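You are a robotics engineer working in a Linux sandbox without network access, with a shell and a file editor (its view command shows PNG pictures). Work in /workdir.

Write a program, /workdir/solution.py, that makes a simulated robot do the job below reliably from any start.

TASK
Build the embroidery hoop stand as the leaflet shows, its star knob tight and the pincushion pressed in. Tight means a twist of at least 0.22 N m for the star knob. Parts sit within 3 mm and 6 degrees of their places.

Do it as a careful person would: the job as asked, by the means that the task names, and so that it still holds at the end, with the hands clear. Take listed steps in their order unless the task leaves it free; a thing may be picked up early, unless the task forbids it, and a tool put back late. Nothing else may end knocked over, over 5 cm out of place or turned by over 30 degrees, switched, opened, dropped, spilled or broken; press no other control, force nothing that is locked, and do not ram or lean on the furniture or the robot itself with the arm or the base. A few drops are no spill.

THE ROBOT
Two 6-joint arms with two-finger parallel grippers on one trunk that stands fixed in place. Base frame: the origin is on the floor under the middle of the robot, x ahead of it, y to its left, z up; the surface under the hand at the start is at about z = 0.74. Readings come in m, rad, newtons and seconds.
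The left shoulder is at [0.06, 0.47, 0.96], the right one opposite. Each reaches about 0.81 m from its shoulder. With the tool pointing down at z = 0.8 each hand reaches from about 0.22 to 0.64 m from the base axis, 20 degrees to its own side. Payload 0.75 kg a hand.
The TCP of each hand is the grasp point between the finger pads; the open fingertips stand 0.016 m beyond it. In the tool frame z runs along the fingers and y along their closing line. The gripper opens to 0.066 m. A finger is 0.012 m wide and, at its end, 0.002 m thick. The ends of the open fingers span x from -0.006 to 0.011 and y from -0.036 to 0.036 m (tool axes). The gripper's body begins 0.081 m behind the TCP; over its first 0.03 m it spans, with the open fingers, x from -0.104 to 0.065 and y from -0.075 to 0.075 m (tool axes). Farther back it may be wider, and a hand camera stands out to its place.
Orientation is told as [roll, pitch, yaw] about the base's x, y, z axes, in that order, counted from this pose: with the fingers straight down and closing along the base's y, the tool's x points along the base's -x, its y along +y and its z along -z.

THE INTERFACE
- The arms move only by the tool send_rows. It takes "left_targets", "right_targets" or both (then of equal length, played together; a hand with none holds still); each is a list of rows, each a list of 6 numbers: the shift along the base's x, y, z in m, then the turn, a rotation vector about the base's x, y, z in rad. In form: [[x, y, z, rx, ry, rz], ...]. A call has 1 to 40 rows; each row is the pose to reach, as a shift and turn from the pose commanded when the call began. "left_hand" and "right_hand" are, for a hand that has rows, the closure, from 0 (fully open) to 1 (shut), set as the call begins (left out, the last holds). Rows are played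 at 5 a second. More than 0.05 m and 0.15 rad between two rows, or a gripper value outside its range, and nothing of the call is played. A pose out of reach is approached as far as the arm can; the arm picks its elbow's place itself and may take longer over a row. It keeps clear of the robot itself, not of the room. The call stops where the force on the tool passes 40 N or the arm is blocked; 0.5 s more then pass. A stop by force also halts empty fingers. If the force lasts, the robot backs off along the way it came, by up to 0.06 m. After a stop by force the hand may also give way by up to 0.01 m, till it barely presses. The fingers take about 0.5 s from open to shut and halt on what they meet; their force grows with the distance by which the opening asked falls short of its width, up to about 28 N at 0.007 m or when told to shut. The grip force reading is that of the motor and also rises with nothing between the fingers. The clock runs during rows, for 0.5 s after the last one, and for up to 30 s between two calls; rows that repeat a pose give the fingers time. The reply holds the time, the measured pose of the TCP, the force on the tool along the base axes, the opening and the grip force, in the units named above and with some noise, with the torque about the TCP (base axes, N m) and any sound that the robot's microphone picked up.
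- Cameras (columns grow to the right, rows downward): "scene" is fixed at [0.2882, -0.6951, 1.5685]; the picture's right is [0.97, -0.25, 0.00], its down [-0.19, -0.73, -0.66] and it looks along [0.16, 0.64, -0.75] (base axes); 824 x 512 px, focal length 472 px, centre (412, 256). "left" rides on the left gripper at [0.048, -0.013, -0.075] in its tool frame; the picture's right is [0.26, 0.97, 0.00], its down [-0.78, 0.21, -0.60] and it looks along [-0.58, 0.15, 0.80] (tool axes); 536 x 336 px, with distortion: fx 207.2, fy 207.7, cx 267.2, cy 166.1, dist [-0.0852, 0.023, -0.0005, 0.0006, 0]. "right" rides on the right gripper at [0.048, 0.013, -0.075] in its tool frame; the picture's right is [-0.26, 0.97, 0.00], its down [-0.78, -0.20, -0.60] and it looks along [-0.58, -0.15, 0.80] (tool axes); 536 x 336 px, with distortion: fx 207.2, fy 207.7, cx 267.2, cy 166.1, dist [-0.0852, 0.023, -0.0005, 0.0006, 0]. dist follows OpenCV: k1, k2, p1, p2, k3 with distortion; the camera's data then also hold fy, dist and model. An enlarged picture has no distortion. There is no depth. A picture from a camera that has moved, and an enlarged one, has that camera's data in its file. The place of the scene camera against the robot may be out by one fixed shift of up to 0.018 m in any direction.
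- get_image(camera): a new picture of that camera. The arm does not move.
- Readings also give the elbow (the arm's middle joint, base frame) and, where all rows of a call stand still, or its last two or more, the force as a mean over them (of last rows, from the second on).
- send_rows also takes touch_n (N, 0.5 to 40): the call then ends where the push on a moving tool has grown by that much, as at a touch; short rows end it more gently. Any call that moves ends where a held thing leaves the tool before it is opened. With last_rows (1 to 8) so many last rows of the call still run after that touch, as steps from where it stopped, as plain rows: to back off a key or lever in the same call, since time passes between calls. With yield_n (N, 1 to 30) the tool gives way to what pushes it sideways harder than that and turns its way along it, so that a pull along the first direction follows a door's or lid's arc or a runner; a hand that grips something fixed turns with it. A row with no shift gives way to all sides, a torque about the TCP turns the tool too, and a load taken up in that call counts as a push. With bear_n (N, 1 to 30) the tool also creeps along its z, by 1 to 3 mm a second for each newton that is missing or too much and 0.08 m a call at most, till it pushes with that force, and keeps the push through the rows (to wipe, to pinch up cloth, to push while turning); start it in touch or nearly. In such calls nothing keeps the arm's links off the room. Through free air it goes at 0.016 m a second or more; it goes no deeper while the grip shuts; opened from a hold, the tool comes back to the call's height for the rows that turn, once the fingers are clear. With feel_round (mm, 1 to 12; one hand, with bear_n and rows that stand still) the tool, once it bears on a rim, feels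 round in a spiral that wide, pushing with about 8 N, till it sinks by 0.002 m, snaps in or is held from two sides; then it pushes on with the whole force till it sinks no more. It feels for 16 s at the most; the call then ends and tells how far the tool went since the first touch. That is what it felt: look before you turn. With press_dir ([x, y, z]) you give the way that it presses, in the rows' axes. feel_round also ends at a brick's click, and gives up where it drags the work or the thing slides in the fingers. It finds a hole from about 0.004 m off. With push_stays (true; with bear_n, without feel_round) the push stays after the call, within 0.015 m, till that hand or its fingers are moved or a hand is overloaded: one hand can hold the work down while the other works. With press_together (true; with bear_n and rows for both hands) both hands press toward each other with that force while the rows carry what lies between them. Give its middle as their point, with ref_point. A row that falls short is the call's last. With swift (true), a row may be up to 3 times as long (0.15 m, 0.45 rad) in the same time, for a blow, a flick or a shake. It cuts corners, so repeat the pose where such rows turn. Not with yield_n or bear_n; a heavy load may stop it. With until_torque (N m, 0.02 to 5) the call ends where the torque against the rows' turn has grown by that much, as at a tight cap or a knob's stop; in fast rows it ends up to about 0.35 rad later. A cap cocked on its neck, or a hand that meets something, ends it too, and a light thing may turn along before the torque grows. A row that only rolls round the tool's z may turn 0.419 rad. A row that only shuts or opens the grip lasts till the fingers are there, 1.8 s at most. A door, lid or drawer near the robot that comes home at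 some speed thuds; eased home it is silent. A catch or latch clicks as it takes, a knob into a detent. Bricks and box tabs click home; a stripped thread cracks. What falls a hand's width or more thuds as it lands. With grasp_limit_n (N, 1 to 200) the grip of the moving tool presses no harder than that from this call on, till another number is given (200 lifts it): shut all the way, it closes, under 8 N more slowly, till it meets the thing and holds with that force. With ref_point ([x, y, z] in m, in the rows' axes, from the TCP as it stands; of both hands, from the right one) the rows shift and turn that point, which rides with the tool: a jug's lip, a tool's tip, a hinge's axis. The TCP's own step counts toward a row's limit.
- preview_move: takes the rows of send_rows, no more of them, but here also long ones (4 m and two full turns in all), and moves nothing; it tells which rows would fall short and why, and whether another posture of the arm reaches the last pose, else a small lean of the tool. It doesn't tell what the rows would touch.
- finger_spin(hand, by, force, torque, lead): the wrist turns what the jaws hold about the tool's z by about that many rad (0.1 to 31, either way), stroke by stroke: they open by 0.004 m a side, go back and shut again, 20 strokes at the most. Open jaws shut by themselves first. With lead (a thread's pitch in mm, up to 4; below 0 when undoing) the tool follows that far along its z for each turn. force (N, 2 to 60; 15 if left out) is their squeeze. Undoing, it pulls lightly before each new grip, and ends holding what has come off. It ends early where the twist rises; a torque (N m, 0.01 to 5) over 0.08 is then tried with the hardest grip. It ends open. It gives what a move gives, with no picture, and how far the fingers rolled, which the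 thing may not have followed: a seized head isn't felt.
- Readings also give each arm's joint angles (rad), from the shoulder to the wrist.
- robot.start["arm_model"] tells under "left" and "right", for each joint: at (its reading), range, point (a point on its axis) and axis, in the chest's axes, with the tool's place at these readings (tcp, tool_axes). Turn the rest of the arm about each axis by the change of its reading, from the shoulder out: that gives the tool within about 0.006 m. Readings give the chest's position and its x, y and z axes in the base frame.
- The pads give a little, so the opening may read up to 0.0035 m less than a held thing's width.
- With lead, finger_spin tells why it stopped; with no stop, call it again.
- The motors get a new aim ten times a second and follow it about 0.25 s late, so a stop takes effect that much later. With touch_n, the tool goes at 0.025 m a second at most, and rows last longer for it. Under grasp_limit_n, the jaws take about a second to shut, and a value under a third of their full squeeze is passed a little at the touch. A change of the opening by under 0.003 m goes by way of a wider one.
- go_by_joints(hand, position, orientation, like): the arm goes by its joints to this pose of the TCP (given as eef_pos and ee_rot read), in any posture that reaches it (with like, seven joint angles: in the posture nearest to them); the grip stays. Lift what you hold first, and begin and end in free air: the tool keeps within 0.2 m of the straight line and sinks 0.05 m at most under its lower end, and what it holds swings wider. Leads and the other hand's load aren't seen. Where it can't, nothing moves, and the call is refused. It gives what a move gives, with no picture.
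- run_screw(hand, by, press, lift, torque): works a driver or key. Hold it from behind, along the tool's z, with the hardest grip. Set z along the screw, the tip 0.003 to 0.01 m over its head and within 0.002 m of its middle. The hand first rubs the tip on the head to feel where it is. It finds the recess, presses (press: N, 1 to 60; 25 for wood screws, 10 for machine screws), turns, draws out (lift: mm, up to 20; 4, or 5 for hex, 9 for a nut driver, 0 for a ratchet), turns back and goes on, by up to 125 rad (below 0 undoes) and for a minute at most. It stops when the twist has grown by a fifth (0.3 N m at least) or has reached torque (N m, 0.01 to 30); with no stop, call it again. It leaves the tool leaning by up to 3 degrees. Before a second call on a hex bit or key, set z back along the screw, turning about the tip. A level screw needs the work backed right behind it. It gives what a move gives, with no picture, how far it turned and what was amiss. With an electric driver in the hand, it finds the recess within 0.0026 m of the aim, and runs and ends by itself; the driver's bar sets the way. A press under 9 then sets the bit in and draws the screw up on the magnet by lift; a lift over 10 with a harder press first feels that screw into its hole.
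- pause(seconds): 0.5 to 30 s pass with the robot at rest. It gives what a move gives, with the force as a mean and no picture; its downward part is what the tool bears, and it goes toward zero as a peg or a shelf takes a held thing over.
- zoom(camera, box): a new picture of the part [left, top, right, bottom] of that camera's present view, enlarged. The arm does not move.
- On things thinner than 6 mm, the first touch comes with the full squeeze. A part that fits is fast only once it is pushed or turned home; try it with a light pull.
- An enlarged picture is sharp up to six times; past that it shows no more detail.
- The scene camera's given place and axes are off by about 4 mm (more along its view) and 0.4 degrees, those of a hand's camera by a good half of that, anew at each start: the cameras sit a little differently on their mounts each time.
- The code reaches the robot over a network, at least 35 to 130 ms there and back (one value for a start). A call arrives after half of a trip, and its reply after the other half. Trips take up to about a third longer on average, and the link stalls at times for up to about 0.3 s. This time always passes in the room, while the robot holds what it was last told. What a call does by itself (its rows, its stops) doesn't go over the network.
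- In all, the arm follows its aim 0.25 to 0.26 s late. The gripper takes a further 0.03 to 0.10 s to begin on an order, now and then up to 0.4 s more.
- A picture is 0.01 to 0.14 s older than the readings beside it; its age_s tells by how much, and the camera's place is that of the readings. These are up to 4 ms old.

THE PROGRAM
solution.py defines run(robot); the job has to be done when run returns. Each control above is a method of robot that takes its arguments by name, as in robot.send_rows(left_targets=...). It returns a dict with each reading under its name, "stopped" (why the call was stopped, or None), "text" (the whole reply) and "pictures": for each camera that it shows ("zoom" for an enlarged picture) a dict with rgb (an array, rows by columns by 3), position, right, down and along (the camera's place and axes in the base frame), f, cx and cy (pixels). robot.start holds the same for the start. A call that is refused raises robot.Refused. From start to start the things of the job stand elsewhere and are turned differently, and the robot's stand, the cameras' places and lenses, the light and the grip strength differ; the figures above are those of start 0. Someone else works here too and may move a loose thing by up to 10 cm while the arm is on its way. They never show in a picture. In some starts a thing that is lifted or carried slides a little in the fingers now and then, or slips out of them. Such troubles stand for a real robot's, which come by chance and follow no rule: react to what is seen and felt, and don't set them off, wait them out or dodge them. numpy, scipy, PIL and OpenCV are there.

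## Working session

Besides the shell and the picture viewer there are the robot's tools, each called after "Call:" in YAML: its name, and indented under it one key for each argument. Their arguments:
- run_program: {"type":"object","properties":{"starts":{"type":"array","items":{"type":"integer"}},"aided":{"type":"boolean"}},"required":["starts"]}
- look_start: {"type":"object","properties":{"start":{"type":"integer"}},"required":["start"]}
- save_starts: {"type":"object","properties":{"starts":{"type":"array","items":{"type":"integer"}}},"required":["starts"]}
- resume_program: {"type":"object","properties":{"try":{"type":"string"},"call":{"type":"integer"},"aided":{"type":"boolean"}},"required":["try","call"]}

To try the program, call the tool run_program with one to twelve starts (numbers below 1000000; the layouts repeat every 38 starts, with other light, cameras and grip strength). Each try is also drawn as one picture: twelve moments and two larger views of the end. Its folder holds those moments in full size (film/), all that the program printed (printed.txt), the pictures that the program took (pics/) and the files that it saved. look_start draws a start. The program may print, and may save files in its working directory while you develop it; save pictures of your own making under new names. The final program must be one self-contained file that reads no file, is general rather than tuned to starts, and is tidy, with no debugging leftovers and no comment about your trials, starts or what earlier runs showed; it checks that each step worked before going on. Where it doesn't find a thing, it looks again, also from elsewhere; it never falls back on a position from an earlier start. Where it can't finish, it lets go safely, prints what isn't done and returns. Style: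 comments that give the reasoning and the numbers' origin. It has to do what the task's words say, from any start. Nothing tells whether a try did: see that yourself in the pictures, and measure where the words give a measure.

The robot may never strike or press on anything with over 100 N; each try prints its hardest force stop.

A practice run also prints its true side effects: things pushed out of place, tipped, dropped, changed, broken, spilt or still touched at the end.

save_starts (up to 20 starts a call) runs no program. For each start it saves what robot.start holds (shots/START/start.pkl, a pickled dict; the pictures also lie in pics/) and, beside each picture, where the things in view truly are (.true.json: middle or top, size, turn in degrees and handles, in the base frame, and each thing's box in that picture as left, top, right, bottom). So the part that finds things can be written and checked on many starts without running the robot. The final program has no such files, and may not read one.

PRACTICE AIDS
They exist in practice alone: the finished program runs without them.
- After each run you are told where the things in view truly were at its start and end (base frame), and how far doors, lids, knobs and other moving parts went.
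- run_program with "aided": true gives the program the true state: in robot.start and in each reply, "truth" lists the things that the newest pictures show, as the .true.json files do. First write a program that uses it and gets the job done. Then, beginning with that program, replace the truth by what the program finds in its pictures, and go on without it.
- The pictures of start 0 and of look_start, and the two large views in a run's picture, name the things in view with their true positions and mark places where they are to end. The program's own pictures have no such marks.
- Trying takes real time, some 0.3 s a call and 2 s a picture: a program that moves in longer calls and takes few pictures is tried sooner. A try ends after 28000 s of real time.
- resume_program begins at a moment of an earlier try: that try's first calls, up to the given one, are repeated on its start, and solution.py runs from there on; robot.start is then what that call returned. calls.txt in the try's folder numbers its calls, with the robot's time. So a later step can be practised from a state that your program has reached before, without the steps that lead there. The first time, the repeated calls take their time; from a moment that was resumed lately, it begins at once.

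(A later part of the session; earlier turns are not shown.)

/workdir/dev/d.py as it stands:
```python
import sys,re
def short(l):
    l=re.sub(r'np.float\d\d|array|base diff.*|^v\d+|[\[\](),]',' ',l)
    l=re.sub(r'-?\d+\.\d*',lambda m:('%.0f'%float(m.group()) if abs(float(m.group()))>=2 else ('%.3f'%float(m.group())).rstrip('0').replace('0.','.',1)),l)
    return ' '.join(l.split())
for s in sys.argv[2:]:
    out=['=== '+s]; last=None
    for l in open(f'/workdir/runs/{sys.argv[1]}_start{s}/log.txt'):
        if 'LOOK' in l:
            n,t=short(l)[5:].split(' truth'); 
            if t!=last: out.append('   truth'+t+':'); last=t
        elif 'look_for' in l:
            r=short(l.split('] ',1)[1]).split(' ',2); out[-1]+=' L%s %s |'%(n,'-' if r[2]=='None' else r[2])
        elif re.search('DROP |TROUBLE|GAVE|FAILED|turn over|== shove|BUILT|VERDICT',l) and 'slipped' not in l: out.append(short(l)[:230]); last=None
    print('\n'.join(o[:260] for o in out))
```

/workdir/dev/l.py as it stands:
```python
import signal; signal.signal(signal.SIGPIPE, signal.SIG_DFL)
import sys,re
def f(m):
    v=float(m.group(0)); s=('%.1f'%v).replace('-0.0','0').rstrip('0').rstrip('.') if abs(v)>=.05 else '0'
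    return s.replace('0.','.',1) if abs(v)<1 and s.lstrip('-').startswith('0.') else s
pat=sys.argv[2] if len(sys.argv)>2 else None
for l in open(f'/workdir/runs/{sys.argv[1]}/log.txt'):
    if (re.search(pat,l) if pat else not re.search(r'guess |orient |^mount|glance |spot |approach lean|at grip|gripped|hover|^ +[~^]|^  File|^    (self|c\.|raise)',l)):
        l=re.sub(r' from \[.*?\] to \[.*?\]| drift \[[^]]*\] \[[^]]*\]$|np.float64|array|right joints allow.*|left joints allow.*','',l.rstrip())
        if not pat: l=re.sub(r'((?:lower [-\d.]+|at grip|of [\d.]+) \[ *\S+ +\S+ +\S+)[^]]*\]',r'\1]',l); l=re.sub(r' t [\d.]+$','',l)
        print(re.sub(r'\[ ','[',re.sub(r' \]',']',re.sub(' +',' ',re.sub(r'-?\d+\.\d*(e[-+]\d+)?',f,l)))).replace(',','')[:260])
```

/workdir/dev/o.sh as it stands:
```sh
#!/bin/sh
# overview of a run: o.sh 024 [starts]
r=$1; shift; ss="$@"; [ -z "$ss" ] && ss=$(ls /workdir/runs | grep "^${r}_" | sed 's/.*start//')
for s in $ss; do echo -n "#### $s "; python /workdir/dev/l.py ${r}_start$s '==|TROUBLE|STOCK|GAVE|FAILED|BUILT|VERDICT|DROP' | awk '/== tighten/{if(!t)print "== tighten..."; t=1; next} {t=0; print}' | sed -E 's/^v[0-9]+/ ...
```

Call:
run_program:
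  starts: [38,42,46,47,79,95,116,121]
  aided: true

```text
start 38: the program ran to its end; ended at 1179 s after 629 calls; force stops 0; side effects: none; picture: runs/031_start38/film.png
truly, at the start (base frame, m): hoop stand base middle [0.523, 0.029, 0.785], turned -89.0 degrees; round column middle [0.305, -0.334, 0.758], turned 100.0 degrees; dark cross arm middle [0.398, 0.104, 0.747], turned -90.0 degrees; pale cross arm middle [0.367, 0.402, 0.757], turned 95.0 degrees; thick washer middle [0.39, -0.07, 0.743], turned 20.0 degrees; rose cotton spool middle [0.375, -0.274, 0.776], turned -24.0 degrees; lugged inner hoop middle [0.59, 0.378, 0.764], turned 26.0 degrees; dark outer hoop middle [0.571, -0.313, 0.761], turned 117.0 degrees; hoop leg middle [0.419, -0.137, 0.791], turned -90.0 degrees; hoop leg middle [0.419, -0.197, 0.791], turned -90.0 degrees; hoop leg middle [0.419, -0.257, 0.791], turned -90.0 degrees; hoop leg middle [0.419, -0.317, 0.791], turned -90.0 degrees; star knob middle [0.317, -0.069, 0.751], turned -95.0 degrees; pincushion middle [0.398, -0.449, 0.761], turned -44.0 degrees; hoop parts board middle [0.528, 0.314, 0.748], turned -92.0 degrees; leg parts board middle [0.479, -0.227, 0.755], turned -90.0 degrees
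truly, at the end (base frame, m): hoop stand base middle [0.445, 0.039, 0.785], turned -58.0 degrees; round column middle [0.425, 0.068, 0.782], turned -7.0 degrees; dark cross arm middle [0.426, 0.068, 0.807], turned 122.0 degrees; pale cross arm middle [0.426, 0.069, 0.807], turned 32.0 degrees; rose cotton spool middle [0.524, -0.008, 0.784], turned 51.0 degrees; lugged inner hoop middle [0.426, 0.068, 0.892], turned 31.0 degrees; dark outer hoop middle [0.422, 0.066, 0.894], turned 121.0 degrees; hoop leg middle [0.477, 0.1, 0.849], turned -29.0 degrees; hoop leg middle [0.457, 0.017, 0.849], turned 34.0 degrees; hoop leg middle [0.375, 0.036, 0.849], turned 16.0 degrees; hoop leg middle [0.394, 0.119, 0.849], turned -88.0 degrees; star knob middle [0.426, 0.068, 0.831], turned 157.0 degrees; pincushion middle [0.456, -0.051, 0.776], turned -89.0 degrees; hoop parts board middle [0.528, 0.314, 0.748], turned -92.0 degrees
The knob withstands 0.30 N m.

start 42: the program ran to its end; ended at 1074 s after 592 calls; force stops 0; side effects: none; picture: runs/031_start42/film.png
truly, at the start (base frame, m): hoop stand base middle [0.519, -0.063, 0.785], turned 174.0 degrees; round column middle [0.413, -0.52, 0.758], turned -10.0 degrees; dark cross arm middle [0.424, 0.203, 0.763], turned -88.0 degrees; pale cross arm middle [0.347, 0.133, 0.763], turned -114.0 degrees; thick washer middle [0.57, -0.195, 0.743], turned 179.0 degrees; rose cotton spool middle [0.334, -0.212, 0.76], turned 136.0 degrees; lugged inner hoop middle [0.557, 0.29, 0.764], turned 178.0 degrees; dark outer hoop middle [0.554, -0.349, 0.763], turned -140.0 degrees; hoop leg middle [0.435, -0.255, 0.791], turned -90.0 degrees; hoop leg middle [0.435, -0.315, 0.791], turned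 -90.0 degrees; hoop leg middle [0.435, -0.375, 0.791], turned -90.0 degrees; hoop leg middle [0.435, -0.435, 0.791], turned -90.0 degrees; star knob middle [0.378, -0.275, 0.767], turned -130.0 degrees; pincushion middle [0.55, -0.345, 0.768], turned -90.0 degrees; hoop parts board middle [0.489, 0.205, 0.748], turned -88.0 degrees; leg parts board middle [0.495, -0.345, 0.755], turned -90.0 degrees
truly, at the end (base frame, m): hoop stand base middle [0.426, -0.087, 0.785], turned 175.0 degrees; round column middle [0.461, -0.089, 0.782], turned 53.0 degrees; dark cross arm middle [0.461, -0.09, 0.807], turned -6.0 degrees; pale cross arm middle [0.461, -0.09, 0.807], turned -97.0 degrees; thick washer middle [0.461, -0.09, 0.817], turned 96.0 degrees; rose cotton spool middle [0.341, -0.121, 0.784], turned -66.0 degrees; lugged inner hoop middle [0.46, -0.089, 0.892], turned 84.0 degrees; dark outer hoop middle [0.461, -0.084, 0.894], turned -5.0 degrees; hoop leg middle [0.454, -0.15, 0.849], turned 53.0 degrees; hoop leg middle [0.401, -0.084, 0.849], turned -123.0 degrees; hoop leg middle [0.521, -0.096, 0.849], turned -140.0 degrees; hoop leg middle [0.468, -0.03, 0.849], turned -67.0 degrees; star knob middle [0.461, -0.09, 0.831], turned -84.0 degrees; pincushion middle [0.348, -0.042, 0.776], turned 20.0 degrees; leg parts board middle [0.495, -0.345, 0.755], turned -90.0 degrees
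The knob withstands 0.29 N m.

start 46: the program ran to its end; ended at 2213 s after 1062 calls; force stops 0; side effects: none; picture: runs/031_start46/film.png
truly, at the start (base frame, m): hoop stand base middle [0.439, 0.127, 0.785], turned 94.0 degrees; round column middle [0.377, -0.133, 0.758], turned 174.0 degrees; dark cross arm middle [0.472, 0.413, 0.763], turned -85.0 degrees; pale cross arm middle [0.397, 0.368, 0.763], turned -71.0 degrees; thick washer middle [0.616, 0.151, 0.743], turned 124.0 degrees; rose cotton spool middle [0.415, -0.33, 0.76], turned -8.0 degrees; lugged inner hoop middle [0.63, 0.468, 0.764], turned -93.0 degrees; dark outer hoop middle [0.609, -0.165, 0.763], turned -142.0 degrees; hoop leg middle [0.495, -0.066, 0.791], turned -92.0 degrees; hoop leg middle [0.492, -0.126, 0.791], turned -92.0 degrees; hoop leg middle [0.49, -0.186, 0.791], turned -92.0 degrees; hoop leg middle [0.487, -0.246, 0.791], turned -92.0 degrees; star knob middle [0.367, -0.234, 0.751], turned 179.0 degrees; pincushion middle [0.368, -0.074, 0.761], turned 178.0 degrees; leg parts board middle [0.551, -0.158, 0.755], turned -92.0 degrees; hoop parts board middle [0.537, 0.419, 0.748], turned -85.0 degrees
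truly, at the end (base frame, m): hoop stand base middle [0.436, 0.125, 0.785], turned 98.0 degrees; round column middle [0.44, 0.091, 0.782], turned -96.0 degrees; dark cross arm middle [0.44, 0.091, 0.807], turned -83.0 degrees; pale cross arm middle [0.44, 0.091, 0.807], turned -173.0 degrees; thick washer middle [0.441, 0.091, 0.817], turned 26.0 degrees; rose cotton spool middle [0.383, 0.2, 0.784], turned -157.0 degrees; lugged inner hoop middle [0.466, 0.059, 0.805], turned -91.0 degrees; dark outer hoop middle [0.471, 0.059, 0.806], turned -83.0 degrees; hoop leg middle [0.433, 0.151, 0.849], turned 174.0 degrees; hoop leg middle [0.381, 0.083, 0.849], turned -128.0 degrees; hoop leg middle [0.5, 0.098, 0.849], turned -10.0 degrees; hoop leg middle [0.448, 0.032, 0.849], turned -97.0 degrees; star knob middle [0.441, 0.091, 0.83], turned 150.0 degrees; pincushion middle [0.462, 0.212, 0.776], turned -129.0 degrees; hoop parts board middle [0.537, 0.419, 0.748], turned -85.0 degrees; leg parts board middle [0.551, -0.157, 0.755], turned -92.0 degrees
The knob withstands 0.34 N m.

start 47: the program ran to its end; ended at 1216 s after 634 calls; force stops 0; side effects: none; picture: runs/031_start47/film.png
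truly, at the start (base frame, m): hoop stand base middle [0.529, -0.034, 0.785], turned 162.0 degrees; round column middle [0.368, -0.252, 0.774], turned -113.0 degrees; dark cross arm middle [0.41, 0.27, 0.763], turned -90.0 degrees; pale cross arm middle [0.347, 0.27, 0.763], turned -90.0 degrees; thick washer middle [0.31, -0.418, 0.743], turned 111.0 degrees; rose cotton spool middle [0.47, -0.47, 0.76], turned -176.0 degrees; lugged inner hoop middle [0.57, 0.341, 0.764], turned 92.0 degrees; dark outer hoop middle [0.537, -0.311, 0.763], turned -147.0 degrees; hoop leg middle [0.43, -0.204, 0.791], turned -96.0 degrees; hoop leg middle [0.423, -0.263, 0.791], turned -97.0 degrees; hoop leg middle [0.417, -0.323, 0.791], turned -97.0 degrees; hoop leg middle [0.41, -0.382, 0.791], turned -97.0 degrees; star knob middle [0.315, -0.311, 0.754], turned 124.0 degrees; pincushion middle [0.321, -0.083, 0.761], turned 11.0 degrees; leg parts board middle [0.48, -0.3, 0.755], turned -96.0 degrees; hoop parts board middle [0.475, 0.27, 0.748], turned -90.0 degrees
truly, at the end (base frame, m): hoop stand base middle [0.425, -0.085, 0.785], turned 178.0 degrees; round column middle [0.459, -0.087, 0.782], turned 66.0 degrees; dark cross arm middle [0.459, -0.087, 0.807], turned -1.0 degrees; pale cross arm middle [0.46, -0.086, 0.807], turned -92.0 degrees; thick washer middle [0.459, -0.087, 0.817], turned -81.0 degrees; rose cotton spool middle [0.341, -0.125, 0.784], turned -20.0 degrees; lugged inner hoop middle [0.459, -0.086, 0.892], turned 89.0 degrees; dark outer hoop middle [0.458, -0.08, 0.894], turned -1.0 degrees; hoop leg middle [0.458, -0.146, 0.849], turned 46.0 degrees; hoop leg middle [0.399, -0.086, 0.849], turned 151.0 degrees; hoop leg middle [0.519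, -0.088, 0.849], turned -151.0 degrees; hoop leg middle [0.461, -0.026, 0.849], turned -105.0 degrees; star knob middle [0.46, -0.086, 0.83], turned 179.0 degrees; pincushion middle [0.344, -0.045, 0.776], turned 95.0 degrees; hoop parts board middle [0.475, 0.27, 0.748], turned -90.0 degrees
The knob withstands 0.36 N m.

start 79: the program ran to its end; ended at 1198 s after 630 calls; force stops 0; side effects: none; picture: runs/031_start79/film.png
truly, at the start (base frame, m): hoop stand base middle [0.519, 0.007, 0.785], turned -90.0 degrees; round column middle [0.31, -0.234, 0.765], turned 16.0 degrees; dark cross arm middle [0.548, 0.237, 0.763], turned 179.0 degrees; pale cross arm middle [0.357, 0.248, 0.763], turned 141.0 degrees; thick washer middle [0.311, -0.373, 0.743], turned -157.0 degrees; rose cotton spool middle [0.53, -0.151, 0.776], turned 145.0 degrees; lugged inner hoop middle [0.555, 0.363, 0.764], turned 79.0 degrees; dark outer hoop middle [0.575, -0.348, 0.76], turned 125.0 degrees; hoop leg middle [0.423, -0.159, 0.791], turned -92.0 degrees; hoop leg middle [0.422, -0.219, 0.791], turned -92.0 degrees; hoop leg middle [0.42, -0.279, 0.791], turned -92.0 degrees; hoop leg middle [0.418, -0.339, 0.791], turned -92.0 degrees; star knob middle [0.388, -0.426, 0.751], turned -52.0 degrees; pincushion middle [0.638, 0.009, 0.761], turned -80.0 degrees; hoop parts board middle [0.482, 0.304, 0.748], turned -89.0 degrees; leg parts board middle [0.481, -0.251, 0.755], turned -92.0 degrees
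truly, at the end (base frame, m): hoop stand base middle [0.379, -0.003, 0.785], turned -87.0 degrees; dark cross arm middle [0.377, 0.032, 0.807], turned 91.0 degrees; pale cross arm middle [0.377, 0.033, 0.807], turned 1.0 degrees; rose cotton spool middle [0.425, -0.082, 0.784], turned -115.0 degrees; lugged inner hoop middle [0.377, 0.033, 0.892], turned 91.0 degrees; dark outer hoop middle [0.371, 0.033, 0.894], turned 93.0 degrees; hoop leg middle [0.378, -0.028, 0.849], turned 106.0 degrees; hoop leg middle [0.318, 0.032, 0.849], turned -132.0 degrees; hoop leg middle [0.437, 0.034, 0.849], turned -134.0 degrees; hoop leg middle [0.377, 0.093, 0.849], turned -45.0 degrees; star knob middle [0.377, 0.032, 0.83], turned -143.0 degrees; pincushion middle [0.345, -0.086, 0.776], turned -73.0 degrees; hoop parts board middle [0.482, 0.304, 0.748], turned -89.0 degrees; blue hemmed napkin middle [0.64, -0.735, 0.742], its own corners [[0.575, -0.676, 0.741], [0.574, -0.681, 0.742], [0.579, -0.68, 0.743], [0.58, -0.678, 0.743]], 27% lying open
The knob withstands 0.34 N m.

start 95: the program ran to its end; ended at 1203 s after 638 calls; force stops 0; side effects: none; picture: runs/031_start95/film.png
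truly, at the start (base frame, m): hoop stand base middle [0.507, 0.017, 0.785], turned -8.0 degrees; round column middle [0.32, -0.111, 0.758], turned 10.0 degrees; dark cross arm middle [0.425, 0.324, 0.763], turned -95.0 degrees; pale cross arm middle [0.346, 0.296, 0.763], turned -91.0 degrees; thick washer middle [0.396, -0.389, 0.743], turned 68.0 degrees; rose cotton spool middle [0.38, -0.138, 0.776], turned 81.0 degrees; lugged inner hoop middle [0.57, 0.231, 0.764], turned 93.0 degrees; dark outer hoop middle [0.573, -0.239, 0.763], turned 21.0 degrees; hoop leg middle [0.437, -0.129, 0.791], turned -90.0 degrees; hoop leg middle [0.438, -0.189, 0.791], turned -90.0 degrees; hoop leg middle [0.438, -0.249, 0.791], turned -90.0 degrees; hoop leg middle [0.438, -0.309, 0.791], turned -90.0 degrees; star knob middle [0.454, -0.425, 0.751], turned 114.0 degrees; pincushion middle [0.312, -0.34, 0.761], turned -66.0 degrees; leg parts board middle [0.498, -0.219, 0.755], turned -90.0 degrees; hoop parts board middle [0.49, 0.318, 0.748], turned -95.0 degrees
truly, at the end (base frame, m): hoop stand base middle [0.431, 0.015, 0.785], turned -2.0 degrees; round column middle [0.397, 0.016, 0.782], turned 126.0 degrees; dark cross arm middle [0.396, 0.016, 0.807], turned -1.0 degrees; pale cross arm middle [0.396, 0.016, 0.807], turned 88.0 degrees; rose cotton spool middle [0.515, 0.053, 0.784], turned 179.0 degrees; lugged inner hoop middle [0.397, 0.016, 0.892], turned -1.0 degrees; dark outer hoop middle [0.395, 0.01, 0.894], turned 179.0 degrees; hoop leg middle [0.394, -0.044, 0.849], turned -52.0 degrees; hoop leg middle [0.336, 0.016, 0.849], turned -97.0 degrees; hoop leg middle [0.456, 0.015, 0.849], turned -107.0 degrees; hoop leg middle [0.398, 0.076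, 0.849], turned -92.0 degrees; star knob middle [0.396, 0.016, 0.83], turned 156.0 degrees; pincushion middle [0.512, -0.026, 0.776], turned 173.0 degrees; hoop parts board middle [0.49, 0.318, 0.748], turned -95.0 degrees
The knob withstands 0.35 N m.

start 116: the program ran to its end; ended at 1757 s after 839 calls; force stops 0; side effects: hs inner is still touched; hs outer is still touched; picture: runs/031_start116/film.png
truly, at the start (base frame, m): hoop stand base middle [0.568, -0.073, 0.785], turned -123.0 degrees; round column middle [0.368, 0.0, 0.758], turned 169.0 degrees; dark cross arm middle [0.482, 0.21, 0.763], turned -92.0 degrees; pale cross arm middle [0.413, 0.238, 0.763], turned 95.0 degrees; thick washer middle [0.406, -0.307, 0.759], turned 166.0 degrees; rose cotton spool middle [0.378, -0.462, 0.76], turned -83.0 degrees; lugged inner hoop middle [0.597, 0.177, 0.764], turned 86.0 degrees; dark outer hoop middle [0.605, -0.353, 0.763], turned -141.0 degrees; hoop leg middle [0.487, -0.258, 0.791], turned -90.0 degrees; hoop leg middle [0.486, -0.318, 0.791], turned -90.0 degrees; hoop leg middle [0.486, -0.378, 0.791], turned -90.0 degrees; hoop leg middle [0.485, -0.438, 0.791], turned -90.0 degrees; star knob middle [0.392, -0.086, 0.751], turned -6.0 degrees; pincushion middle [0.601, -0.349, 0.768], turned -90.0 degrees; leg parts board middle [0.546, -0.348, 0.755], turned -90.0 degrees; hoop parts board middle [0.547, 0.208, 0.748], turned -92.0 degrees
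truly, at the end (base frame, m): hoop stand base middle [0.439, -0.095, 0.785], turned -93.0 degrees; round column middle [0.44, -0.06, 0.782], turned 85.0 degrees; dark cross arm middle [0.441, -0.059, 0.807], turned -96.0 degrees; pale cross arm middle [0.441, -0.059, 0.807], turned 175.0 degrees; rose cotton spool middle [0.476, -0.178, 0.784], turned 154.0 degrees; lugged inner hoop middle [0.305, -0.353, 0.935], turned -120.0 degrees; dark outer hoop middle [0.307, -0.353, 0.945], turned -118.0 degrees; hoop leg middle [0.17, -0.085, 0.053], turned -86.0 degrees; hoop leg middle [0.381, -0.054, 0.849], turned 18.0 degrees; hoop leg middle [0.47, -0.09, 0.821], turned 119.0 degrees; hoop leg middle [0.436, 0.017, 0.851], turned -82.0 degrees; star knob middle [0.441, -0.06, 0.83], turned -50.0 degrees; pincushion middle [0.397, -0.174, 0.776], turned -168.0 degrees; leg parts board middle [0.546, -0.348, 0.755], turned -90.0 degrees; hoop parts board middle [0.547, 0.208, 0.748], turned -92.0 degrees
The knob withstands 0.34 N m.

start 121: the program ran to its end; ended at 174 s after 76 calls; force stops 0; side effects: none; picture: runs/031_start121/film.png
truly, at the start (base frame, m): hoop stand base middle [0.505, 0.03, 0.785], turned -90.0 degrees; round column middle [0.32, 0.112, 0.758], turned -72.0 degrees; dark cross arm middle [0.395, 0.073, 0.747], turned -90.0 degrees; pale cross arm middle [0.343, 0.308, 0.763], turned -90.0 degrees; thick washer middle [0.328, -0.081, 0.743], turned -50.0 degrees; rose cotton spool middle [0.409, -0.399, 0.76], turned -95.0 degrees; lugged inner hoop middle [0.511, 0.309, 0.764], turned -56.0 degrees; dark outer hoop middle [0.554, -0.249, 0.763], turned -140.0 degrees; hoop leg middle [0.435, -0.155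, 0.791], turned -90.0 degrees; hoop leg middle [0.435, -0.215, 0.791], turned -90.0 degrees; hoop leg middle [0.435, -0.275, 0.791], turned -90.0 degrees; hoop leg middle [0.435, -0.335, 0.791], turned -90.0 degrees; star knob middle [0.33, -0.201, 0.753], turned 18.0 degrees; pincushion middle [0.627, 0.012, 0.761], turned 69.0 degrees; hoop parts board middle [0.471, 0.308, 0.748], turned -90.0 degrees; leg parts board middle [0.495, -0.245, 0.755], turned -90.0 degrees
truly, at the end (base frame, m): hoop stand base middle [0.433, 0.014, 0.785], turned -88.0 degrees; round column middle [0.302, 0.111, 0.758], turned -78.0 degrees; dark cross arm middle [0.34, 0.064, 0.747], turned -88.0 degrees; pale cross arm middle [0.343, 0.308, 0.763], turned -90.0 degrees; thick washer middle [0.328, -0.081, 0.743], turned -50.0 degrees; rose cotton spool middle [0.409, -0.399, 0.76], turned -95.0 degrees; lugged inner hoop middle [0.511, 0.309, 0.764], turned -56.0 degrees; dark outer hoop middle [0.554, -0.249, 0.763], turned -140.0 degrees; hoop leg middle [0.435, -0.155, 0.791], turned -90.0 degrees; hoop leg middle [0.435, -0.215, 0.791], turned -90.0 degrees; hoop leg middle [0.435, -0.275, 0.791], turned -90.0 degrees; hoop leg middle [0.435, -0.335, 0.791], turned -90.0 degrees; star knob middle [0.33, -0.201, 0.753], turned 18.0 degrees; pincushion middle [0.627, 0.012, 0.761], turned 69.0 degrees; hoop parts board middle [0.471, 0.308, 0.748], turned -90.0 degrees; leg parts board middle [0.495, -0.245, 0.755], turned -90.0 degrees
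```

```bash
cd /workdir; python dev/d.py 031 38 42 46 47 79 95 116 121; sh dev/o.sh 031 121 46 116
```

```text
=== 38
   truth .367 .402 .757 25: L1 374 424 758 .828 26 |
BUILT
VERDICT 13 colum 1.6; dark .8; pale .6; washe .8; spool .3; inner .8; outer .3; leg .6; leg 1.5; leg 1.1; leg .9; knob 1.3; pincu .4
=== 42
BUILT
VERDICT 13 colum 1.1; dark .1; pale .1 yaw -2 tilt 0; washe .1; spool .8; inner 1.4; outer .7; leg 1.6; leg .8; leg .8; leg 1.9; knob 1.; pincu .4
=== 46
TROUBLE the dark arm is not where it was t 334
   truth .511 .392 .763 0: L1 504 386 763 .88 .279 | L2 504 386 763 .874 .151 |
TROUBLE the jaws shut to 0 mm on the outer hoop t 1191
   truth .436 .125 .785 0: L3 429 118 788 .521 .606 | L4 430 118 786 .493 .625 | L5 429 118 788 .521 .548 | L6 429 118 787 .485 .709 | L7 429 118 788 .513 .474 | L8 429 118 788 .422 .218 | L9 429 118 788 .506 .351 | L10 430 119 787 .526 .698 | L11 429 118 788 
TROUBLE the outer hoop is not where it was t 1833
   truth .454 .079 .9 7: L20 447 72 904 .669 7 |
TROUBLE the jaws shut to 12 mm on the outer hoop t 1887
   truth .454 .079 .9 7 .471 .058 .806 31: L21 463 52 805 .692 35 |
   truth .471 .058 .806 31: L22 462 52 807 .691 35 |
TROUBLE the outer hoop is not where it was t 1963
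   truth .471 .058 .806 31: L23 462 51 807 .69 35 |
TROUBLE the outer hoop is not where it was t 2012
   truth .471 .058 .806 31: L24 462 51 807 .679 35 |
TROUBLE the outer hoop is not where it was t 2061
   truth .471 .058 .806 31: L25 463 52 805 .695 35 |
TROUBLE the fingers do not get round the outer hoop t 2135
   truth .471 .058 .806 31 .471 .059 .806 30: L26 465 52 806 .682 31 |
TROUBLE the jaws shut to 12 mm on the outer hoop t 2188
GAVE UP Lost 'out of dev time' 'outer hoop'
=== 47
   truth .315 -.311 .754 32: L1 313 -295 755 .684 30 |
BUILT
VERDICT 13 colum 1.3; dark 1.3; pale .2; washe 1.3; spool 1.1; inner 1.; outer 2; leg .2; leg 2; leg 1.; leg 1.1; knob .2; pincu .9
=== 79
   truth .31 -.234 .765 29: L1 315 -240 766 .75 28 |
BUILT
VERDICT 13 colum .2; dark .2 yaw -2 tilt 0; pale 1.1 yaw -2 tilt 0; washe .2; spool .7; inner 1.1 yaw -2 tilt 0; outer 1.5; leg 2; leg 3; leg 1.1; leg 3; knob .2; pincu .9
=== 95
BUILT
VERDICT 13 colum 1.; dark .2; pale .2; washe 1.2; spool 1.3; inner 1.; outer 1.1; leg .3; leg 2; leg .9; leg .2; knob .2; pincu .4
=== 116
TROUBLE the base is not where it was t 1240
   truth .438 -.1 .785 0: L1 - | L2 - | L3 - |
   truth .439 -.095 .785 0: L4 - | L5 451 -98 787 .442 .168 | L6 - | L7 - | L8 451 -98 787 .563 .281 | L9 - | L10 451 -98 787 .462 .236 | L11 - | L12 - | L13 - |
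GAVE UP Lost 'the base is nowhere to be seen' 'outer hoop'
=== 121
   truth .33 -.201 .753 30: L1 312 -207 754 .692 28 |
GAVE UP Lost 'no hand gets at the dark arm' 'spool'
#### 121 STOCK;drag .5 L 20 @137;GAVE UP Lost('no hand gets at the dark arm') ['spool'];
#### 46 STOCK;spool 4.5 R 20 @72;spool 0 L 0 G @134;pincushion .6 L 20 G @188;press 20 .1 L 0 @235;column 1.8 R 40 G @266;dark arm .4 L 0 G @329;TROUBLE the dark arm is not where it was @333;dark arm .4 L 0 G @394;pale arm .7 L 10 G @439;washer 1.8 L 20 G @492;knob 1.9 R 40 G @528;tighten...;square [-2.1 -3.5] .9 L 10 @886;square [-1.4 -2.2] 1 L 10 @906;square [-.5 -.8] 1 L 10 @924;leg 2.1 L 40 G @924;leg 3 R 45 G @964;leg 1 R 30 G @1015;leg 1 R 20 G @1051;inner hoop .2 L 0 G @1092;outer hoop 1.5 R 30 G @1133;outer hoop inf L 40 G @1171;rescue outer hoop inf None;rescue outer hoop inf None;rescue outer hoop 7.9 20.8;outer hoop 7.9 L 45 @1171;TROUBLE the jaws shut to 0 mm on the outer hoop @1190;outer hoop inf L 40 G @1819;rescue outer hoop inf None;rescue outer hoop inf None;rescue outer hoop 7.9 20.8;outer hoop 7.9 L 45 @1819;TROUBLE the outer hoop is not where it was @1833;outer hoop .4 L 0 G @1869;TROUBLE the jaws shut to 12 mm on the outer hoop @1886;outer hoop 6.3 R 30 G @1954;TROUBLE the outer hoop is not where it was @1962;outer hoop 6.4 R 30 G @2003;TROUBLE the outer hoop is not where it was @2011;outer hoop 5.3 L 40 G @2052;TROUBLE the outer hoop is not where it was @2060;outer hoop 6.2 R 30 G @2103;TROUBLE the fingers do not get round the outer hoop @2135;outer hoop 3.5 R 40 G @2170;TROUBLE the jaws shut to 12 mm on the outer hoop @2188;GAVE UP Lost('out of dev time') ['outer hoop'];
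#### 116 STOCK;knob 3.7 L 30 @76;column .9 R 0 @138;drag 1.7 R 30 @179;spool .1 R 0 G @209;pincushion .3 R 0 G @258;press 20 .1 R 0 @310;column .2 R 10 G @333;dark arm 1.9 L 30 G @386;pale arm 2.3 L 40 G @429;washer 1 R 10 G @492;knob 1.2 L 30 G @542;tighten...;square [-1.4 -2.7] .9 R 10 @921;square [-.5 -1.7] 1.2 R 20 @954;leg .5 R 20 G @954;leg .5 R 20 G @997;leg 0 R 0 G @1041;leg 0 R 0 G @1079;inner hoop 1.2 L 30 G @1128;outer hoop 2.1 R 20 G @1172;TROUBLE the base is not where it was @1240;GAVE UP Lost('the base is nowhere to be seen') ['outer hoop'];
```

```bash
cd /workdir; python dev/l.py 031_start116 . | grep -v "orient\|guess" | sed -n '/carry inner hoop/,$p' | cut -c1-210 | head -70
```

```text
== carry inner hoop cost 1.2 left tilt 30 gates call 576 t 1128.2
v78 glance inner hoop [80.7 322.8 80.7 322.8] drift [.5 -.5 -.4 -.1 .1 -.1] moved [-.8 .8 0 0 0 0]
 approach lean .3 after 0
 at grip [1.1 .1 3.7 0 -.8 -.1] open 29
 approach lean .3 after 0
 at grip [-2.2 1.6 .5 .3 -.1 -.2] open 29
 approach lean .7 after 0
 at grip [.4 .2 -.5 -.1 -1 0] open 29
 gripped 5.3 of 7 [.7 .4 -.5 -.1 -1.1 .1] t 1151.1
 spot 1.6 [0 -.2 .1]
v79 watch WIDE off [-5.3 .8 24.3 .7 .8 1.2] sup [.6 .7 .7 .7] slid .6
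 hover [-1.4 2.9 12.8] F [-5.8 9.6 -3.4] w 5.3 t 1163.2
v80 watch off [-2.1 2.8 13.1 .7 .1 -.3] sup [.7 .8 .8 .7] slid .5
 approach lean .2 after 0
 peck 10 [-1.7 1.5 3.6] F [-2.8 4.2 -.8] w 5.3 t 1166.9
v81 watch off [-.7 .6 4 .6 .2 -.1] sup [.6 .8 .8 .7] slid .2
 sink 0 [-1.3 1.3 .2] F [-3.4 5.7 -.4] w 5.3 t 1169.5
v82 watch WIDE off [-.6 .2 -.2 .3 -.1 .5] sup [.7 .7 .7 .7] slid .2
== carry outer hoop cost 2.1 right tilt 20 gates call 601 t 1172.6
v83 glance outer hoop [75.8 148.2 75.8 148.2] drift [.2 -.1 0 -.3 0 0] moved [-.4 .2 0 .1 0 .4]
 approach lean .1 after 0
 at grip [1.5 .1 2.8 .1 0 0] open 28
 approach lean .5 after 0
 at grip [1.4 -.3 2.2 -.1 .1 -.3] open 28
 approach lean .4 after 0
 at grip [.5 -.2 2.2 .1 .2 .2] open 28
 gripped 5.1 of 6.2 [-.2 -.5 2.3 0 .5 .2] t 1193.4
 spot 3 [-.4 .1 .2]
v84 watch WIDE off [-5.7 .2 24.3 -.1 .8 -2.2] sup [.8 .7 .7 .8] slid .6
 hover [-.6 -.2 14.6] F [8 14.4 .3] w 5.1 t 1216.4
v85 watch off [-1.1 .2 13.6 .1 .2 .1] sup [.8 .7 .8 .7] slid .2
 approach lean .1 after 0
 peck 14 [-.8 -.5 12.2] F [-7.5 -10.2 -.5] w 5.1 t 1220
 wriggle [-2.3 -1.3 2.6] F [4.2 8 -1.1] w 5.1 t 1224.4
v86 watch off [-.8 .9 2.8 -.7 .5 .1] sup [.8 .7 .8 .7] slid 1.1
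v87 watch WIDE off [1.3 .3 13.2 3.8 4.2 .8] sup [.7 .7 .5 .5] slid 1.4 LOW inner hoop 19/360
v88 watch WIDE off [1.1 .8 13.7 3.7 4.1 .9] sup [.7 .7 .5 .5] slid .2 LOW inner hoop 21/365
 spot 2 [0 -.2 .1]
 spot 2 [-.2 .1 .1]
v89 ground lost True ((.3) (711.8))
TROUBLE the base is not where it was t 1240.2
 LOOK 1 truth [([.4 -.1 .8] 0)] base diff []
 look_for base [.5 -.1 .8] .2 5 None
 LOOK 2 truth [([.4 -.1 .8] 0)] base diff []
 look_for base [.5 -.1 .8] .3 5 None
 LOOK 3 truth [([.4 -.1 .8] 0)] base diff []
 look_for base [.4 -.1 .8] .2 5 None
 TOLD 
 LOOK 4 truth [([.4 -.1 .8] 0)] base diff []
 look_for base [.6 -.1 .8] .2 5 None
 LOOK 5 truth [([.4 -.1 .8] 0)] base diff []
 look_for base [.4 .1 .8] .2 5 (([450.8 -98  786.6]) (.4) (.2))
 LOOK 6 truth [([.4 -.1 .8] 0)] base diff []
 look_for base [.5 -.1 .8] .2 5 None
 LOOK 7 truth [([.4 -.1 .8] 0)] base diff []
 look_for base [.6 .1 .8] .2 5 None
 LOOK 8 truth [([.4 -.1 .8] 0)] base diff []
 look_for base [.4 -.4 .8] .2 5 (([450.6 -98 786.9]) (.6) (.3))
 LOOK 9 truth [([.4 -.1 .8] 0)] base diff []
 look_for base [.5 -.1 .8] .2 5 None
 LOOK 10 truth [([.4 -.1 .8] 0)] base diff []
 look_for base [.6 -.4 .8] .2 5 (([450.9 -98.2 787]) (.5) (.2))
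 LOOK 11 truth [([.4 -.1 .8] 0)] base diff []
 look_for base [.5 -.1 .8] .2 5 None
 LOOK 12 truth [([.4 -.1 .8] 0)] base diff []
 look_for base [.4 .4 .8] .2 4 None
 LOOK 13 truth [([.4 -.1 .8] 0)] base diff []
 look_for base [.6 .4 .8] .2 5 None
v102GAVE UP Lost('the base is nowhere to be seen') ['outer hoop']
END 1756.8 calls 839 pics 291 cpu 227 05:23:35 mem 540
```

```bash
cd /workdir; python dev/l.py 031_start46 . | grep -v "orient\|guess" | sed -n '/carry inner hoop/,$p' | cut -c1-210 | head -56
```

```text
== carry inner hoop cost .2 left tilt 0 gates call 594 t 1092
v80 glance inner hoop [77.5 423.6 77.5 423.6] drift [0 -.1 -.4 0 -.1 0] moved [.1 .3 0 0 0 .1]
 approach lean .1 after 0
 at grip [-.5 .4 .4 0 .5 -.3] open 29
 gripped 6.3 of 7 [-.3 .1 .6 -.1 .5 -.3] t 1104.3
 spot 1.6 [-.1 -.2 .1]
v81 watch WIDE off [-1.3 -2.2 22.1 .5 -.3 -.7] sup [.8 .8 .7 .7] slid .6
 hover [1 2.2 11.8] F [-1.5 3.3 -3.1] w 6.3 t 1123.9
v82 watch off [.6 1.8 11.6 .3 .3 .1] sup [.8 .8 .7 .7] slid .2
 approach lean .5 after 0
 peck 10 [-.5 0 2.8] F [2.3 -3.7 -1] w 6.3 t 1127.5
v83 watch off [-.4 .2 3 .4 1 -.1] sup [.7 .8 .7 .7] slid .1
 sink 0 [-.9 .7 .7] F [-5.9 6.8 -.7] w 6.3 t 1130.1
v84 watch WIDE off [-.5 .5 .4 -.1 0 -.4] sup [.8 .8 .7 .7] slid .2
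== carry outer hoop cost 1.5 right tilt 30 gates call 617 t 1133.1
v85 glance outer hoop [83.4 228.5 83.4 228.5] drift [.2 -.2 -.9 -.1 .1 0] moved [-.4 .3 0 0 0 .1]
 approach lean 0 after 0
 at grip [.8 1.4 -.1 .5 -.3 -.2] open 29
 gripped 5.4 of 6.2 [.1 .8 -.1 .4 -.1 -.4] t 1146.8
 spot 2.1 [.1 .2 .1]
v86 watch WIDE off [-6.4 -3.1 26.2 -.9 .6 .5] sup [.7 .8 .7 .7] slid .3
 hover [-1.9 -1.6 15.4] F [-3.5 -5.8 -2.4] w 5.1 t 1163.6
v87 watch off [-3.6 -1.8 15.2 .3 .6 .1] sup [.7 .8 .7 .8] slid .7
 approach lean .8 after 0
 peck 14 [-1.1 -1.4 8.9] F [-5.5 -8.7 -2.9] w 5.1 t 1167.2
v88 watch off [-.7 -.6 8.3 .2 .6 -.2] sup [.7 .8 .7 .8] slid .3
v89 watch WIDE off [-.5 -.8 .1 .2 -.1 5.3] sup [.7 .8 .7 .7] slid .4
== carry outer hoop cost inf left tilt 40 gates call 639 t 1171.4
== rescue outer hoop inf None
== rescue outer hoop inf None
== rescue outer hoop 7.9 20.8
== carry outer hoop cost 7.9 left tilt 45 call 639 t 1171.4
v90 glance outer hoop [69.4 542.9 63.8 162.7] drift [0 0 -.1 0 -.2 0] moved [-.1 .1 0 0 .1 0]
 approach lean .8 after 0
 at grip [.7 .8 .5 -.6 .1 -.3] open 39
 gripped .2 of 6.2 [3.2 3 2.8 -.8 -.2 .1] t 1190.6
TROUBLE the jaws shut to 0 mm on the outer hoop t 1190.6
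 LOOK 3 truth [([.4 .1 .8] 0)] base diff []
 look_for base [.4 .1 .8] .2 4 (([428.7 117.6 788.4]) (.5) (.6))
 LOOK 4 truth [([.4 .1 .8] 0)] base diff []
 look_for base [.4 .1 .8] .3 5 (([430.4 117.5  785.8]) (.5) (.6))
 LOOK 5 truth [([.4 .1 .8] 0)] base diff []
 look_for base [.4 .1 .8] .2 4 (([428.8 117.7 788.1]) (.5) (.5))
 LOOK 6 truth [([.4 .1 .8] 0)] base diff []
 look_for base [.4 .1 .8] .2 4 (([429.3 118.2 787.2]) (.5) (.7))
 LOOK 7 truth [([.4 .1 .8] 0)] base diff []
 look_for base [.4 .1 .8] .2 4 (([428.8 117.6 788.4]) (.5) (.5))
 LOOK 8 truth [([.4 .1 .8] 0)] base diff []
 look_for base [.6 .1 .8] .2 4 (([428.8 117.9 788.2]) (.4) (.2))
 LOOK 9 truth [([.4 .1 .8] 0)] base diff []
 look_for base [.4 .1 .8] .2 3 (([428.8 117.7 788.3]) (.5) (.4))
 LOOK 10 truth [([.4 .1 .8] 0)] base diff []
 look_for base [.4 -.1 .8] .2 5 (([429.8 118.8 787.4]) (.5) (.7))
 LOOK 11 truth [([.4 .1 .8] 0)] base diff []
 look_for base [.4 .1 .8] .2 5 (([428.8 117.6 788.4]) (.5) (.8))
 LOOK 12 truth [([.4 .1 .8] 0)] base diff []
```

```bash
cd /workdir; python dev/v.py 031_start116 86 87; cp pics/a.png pics/b.png; python dev/v.py 031_start46 88 89; cat src/c_parts.py
```

```text
# ---------------------------------------------------------------- the kit and the gripper
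# All sizes are in mm, measured from enlarged pictures. A part's origin is the
# middle of its underside, with z up as it sits in the finished stand.

POST, PIN, SOCKET = (-35, 0), (82, 42), (82, -38)  # places on the base
LEG_CIRCLE = 60  # radius on which the four legs stand
SLABS = {"board": 16, "base": 24}  # what other things can lie on, and how high
TENONS = {"leg": 11, "pincushion": 10}  # what can stand in a hole, and how deep
HOMES = {"leg": [(x, -60) for x in (-90, -30, 30, 90)], "pincushion": [(0, 55)]}  # those holes, in the legs' board
PEGS = [(-30, -120), (90, -120)]  # spare pegs on that board


def base_shape():
    return (Shape(3).box((-115, 115), (-75, 75), (2.6, 24), "wood")  # the slab stands on low feet
            .box((-44, -26), (-6, 6), (24, 71.2), "steel")
            .box((-43, -27), (-5, 5), (71.2, 73), "steel")
            .rod(3.85, 73, 91.2, "steel", at=POST, bevel=(0, 1))
            .rod(2.7, 24, 54, "brass", at=PIN, bevel=(0, 1))
            .rod(6.5, 12, 24, None, at=SOCKET).done())


def cross_arm_shape(paint, notch, web, slot):
    shape = Shape(2.5).box((-76, 76), (-16, 16), (0, 14), paint).box((-16.45, 16.45), (-16, 16), notch, None)
    shape.box((-slot[0], slot[0]), (-slot[1], slot[1]), web, None)
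    for x in (-LEG_CIRCLE, LEG_CIRCLE):
        shape.rod(4.3, 0, 14, None, at=(x, 0))
    return shape.done()


def inner_hoop_shape():
    shape = Shape(3).rod(76, 3, 17, "wood", bore=69, bevel=(0, 1.5)).rod(80.5, 0, 3, "wood", bore=69)
    for k in (1, -1):
        shape.box((50 * k, 72 * k), (-10, 10), (0, 12), "wood").rod(4.7, 0, 12, None, at=(k * LEG_CIRCLE, 0))
        shape.box((-10, 10), (50 * k, 72 * k), (0, 12), "wood").rod(4.7, 0, 12, None, at=(0, k * LEG_CIRCLE))
    return shape.done()


def outer_hoop_shape():
    shape = Shape(3).rod(83, 0, 13.7, "dark", bore=76.8)
    for k in (1, -1):
        shape.box((5.2 * k, 10.8 * k), (-94, -81), (2.3, 11.5), "brass")
    thumb_screw = [(x, -89.7 + 4.5 * np.cos(a), 7 + 4.5 * np.sin(a))
                   for x in (-24, -14) for a in np.arange(6) * 60 * DEG]
    return shape.hull(thumb_screw, "brass").done()


def knob_shape():
    return (Shape(1.5).lathe([(0, 6), (18, 6), (18, 20), (0, 20)], "black", lobes=1.3)
            .lathe([(0, 20), (18, 20), (7, 22), (0, 22)], "black", lobes=1.3, smooth=True)
            .rod(18.4, 5.6, 6, "black").rod(8.8, 0, 5.6, "black").done())


def cushion_shape():
    dome = [(20.2 * np.cos(a), 28.4 + 15.3 * np.sin(a)) for a in np.arange(-12, 90, 10) * DEG]
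    return (Shape(2, rough=0.4).rod(5.9, 0, 10, "wood", bevel=(1, 0)).rod(19.6, 10, 25.3, "wood", bevel=(2.4, 0))
            .lathe([(0, dome[0][1]), *dome, (0, 43.7)], "red", smooth=True).done())


def spool_shape():
    return (Shape(1.5).rod(13.3, 0, 2.9, "wood", bore=3.5).rod(10, 2.9, 37.1, "rose", bore=3.5)
            .rod(12.65, 5.2, 34.8, "rose", bore=3.5).rod(13.3, 37.1, 40, "wood", bore=3.5).done())


def leg_shape():
    return (Shape(1.5).rod(4, 0, 11, "wood", bevel=(1, 0)).rod(7, 11, 82, "wood")
            .rod(4, 82, 92, "wood", bevel=(0, 1)).done())


SHAPES = {
    "base": base_shape(),
    "board": Shape(5).box((-120, 120), (-150, 150), (0, 16), "green").done(),
    "peg": Shape(2).rod(3.2, 16, 29, "wood").done(),
    "spool": spool_shape(),
    "pincushion": cushion_shape(),
    "column": Shape(2).rod(20.8, 0, 36, "dark", bore=11.1).done(),
    "dark arm": cross_arm_shape("dark", notch=(7, 14), web=(0, 7), slot=(9.45, 6.45)),
    "pale arm": cross_arm_shape("wood", notch=(0, 7), web=(7, 14), slot=(6.45, 9.45)),
    "washer": Shape(1.5).rod(13.6, 0, 6, "brass", bore=4.25).done(),
    "knob": knob_shape(),
    "leg": leg_shape(),
    "inner hoop": inner_hoop_shape(),
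    "outer hoop": outer_hoop_shape(),
}


def finger_shape(side, sections):
    """A piece of a finger, in the tool's axes, from sections (z, x from, x to, y from, y to)."""
    corners = [(x, side * y, z) for z, x0, x1, y0, y1 in sections for x in (x0, x1) for y in (y0, y1)]
    return Shape(2).hull(corners, "black")


FINGER = [(16, -1.27, 8.27, 0, 2), (-15, -11.6, 15.15, 2.65, 13.5), (-35, -18, 20, 4, 22),
          (-42, -21, 28, 5, 24), (-52, -22, 28, 5, 25), (-58, -17, 21, 6, 25), (-72, -17, 21, 6, 25)]
FINGER_PIECES = {side: [finger_shape(side, FINGER[a:b]).done() for a, b in ((0, 2), (1, 3), (2, 6), (5, 7))]
                 for side in (1, -1)}


def palm_shape():
    shape = Shape(6).box((-18, 23), (-75, 75), (-93, -71), "black").box((-24, 26), (-75, 75), (-98, -93), "black")
    shape.box((-36, 33), (-35, 35), (-215, -90), "black")
    camera, bracket = [(23, -83), (49, -94), (64, -83), (55, -72)], [(-100, -97), (-111, -119), (-68, -140), (-36, -125)]
    for outline, half_width in ((camera, 24), (bracket, 30)):
        shape.hull([(x, y, z) for x, z in outline for y in (-half_width, half_width)], "black")
    return shape.done()


PALM = palm_shape()
# What the robot keeps its grippers off, as preview_move tells: the beam between the shoulders, and the arms' feet.
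TRUNK = (Shape(300).box((-200, 170), (-620, 620), (600, 840), "black")
         .rod(105, 600, 905, "black", at=(60, 470)).rod(105, 600, 905, "black", at=(60, -470)))
```

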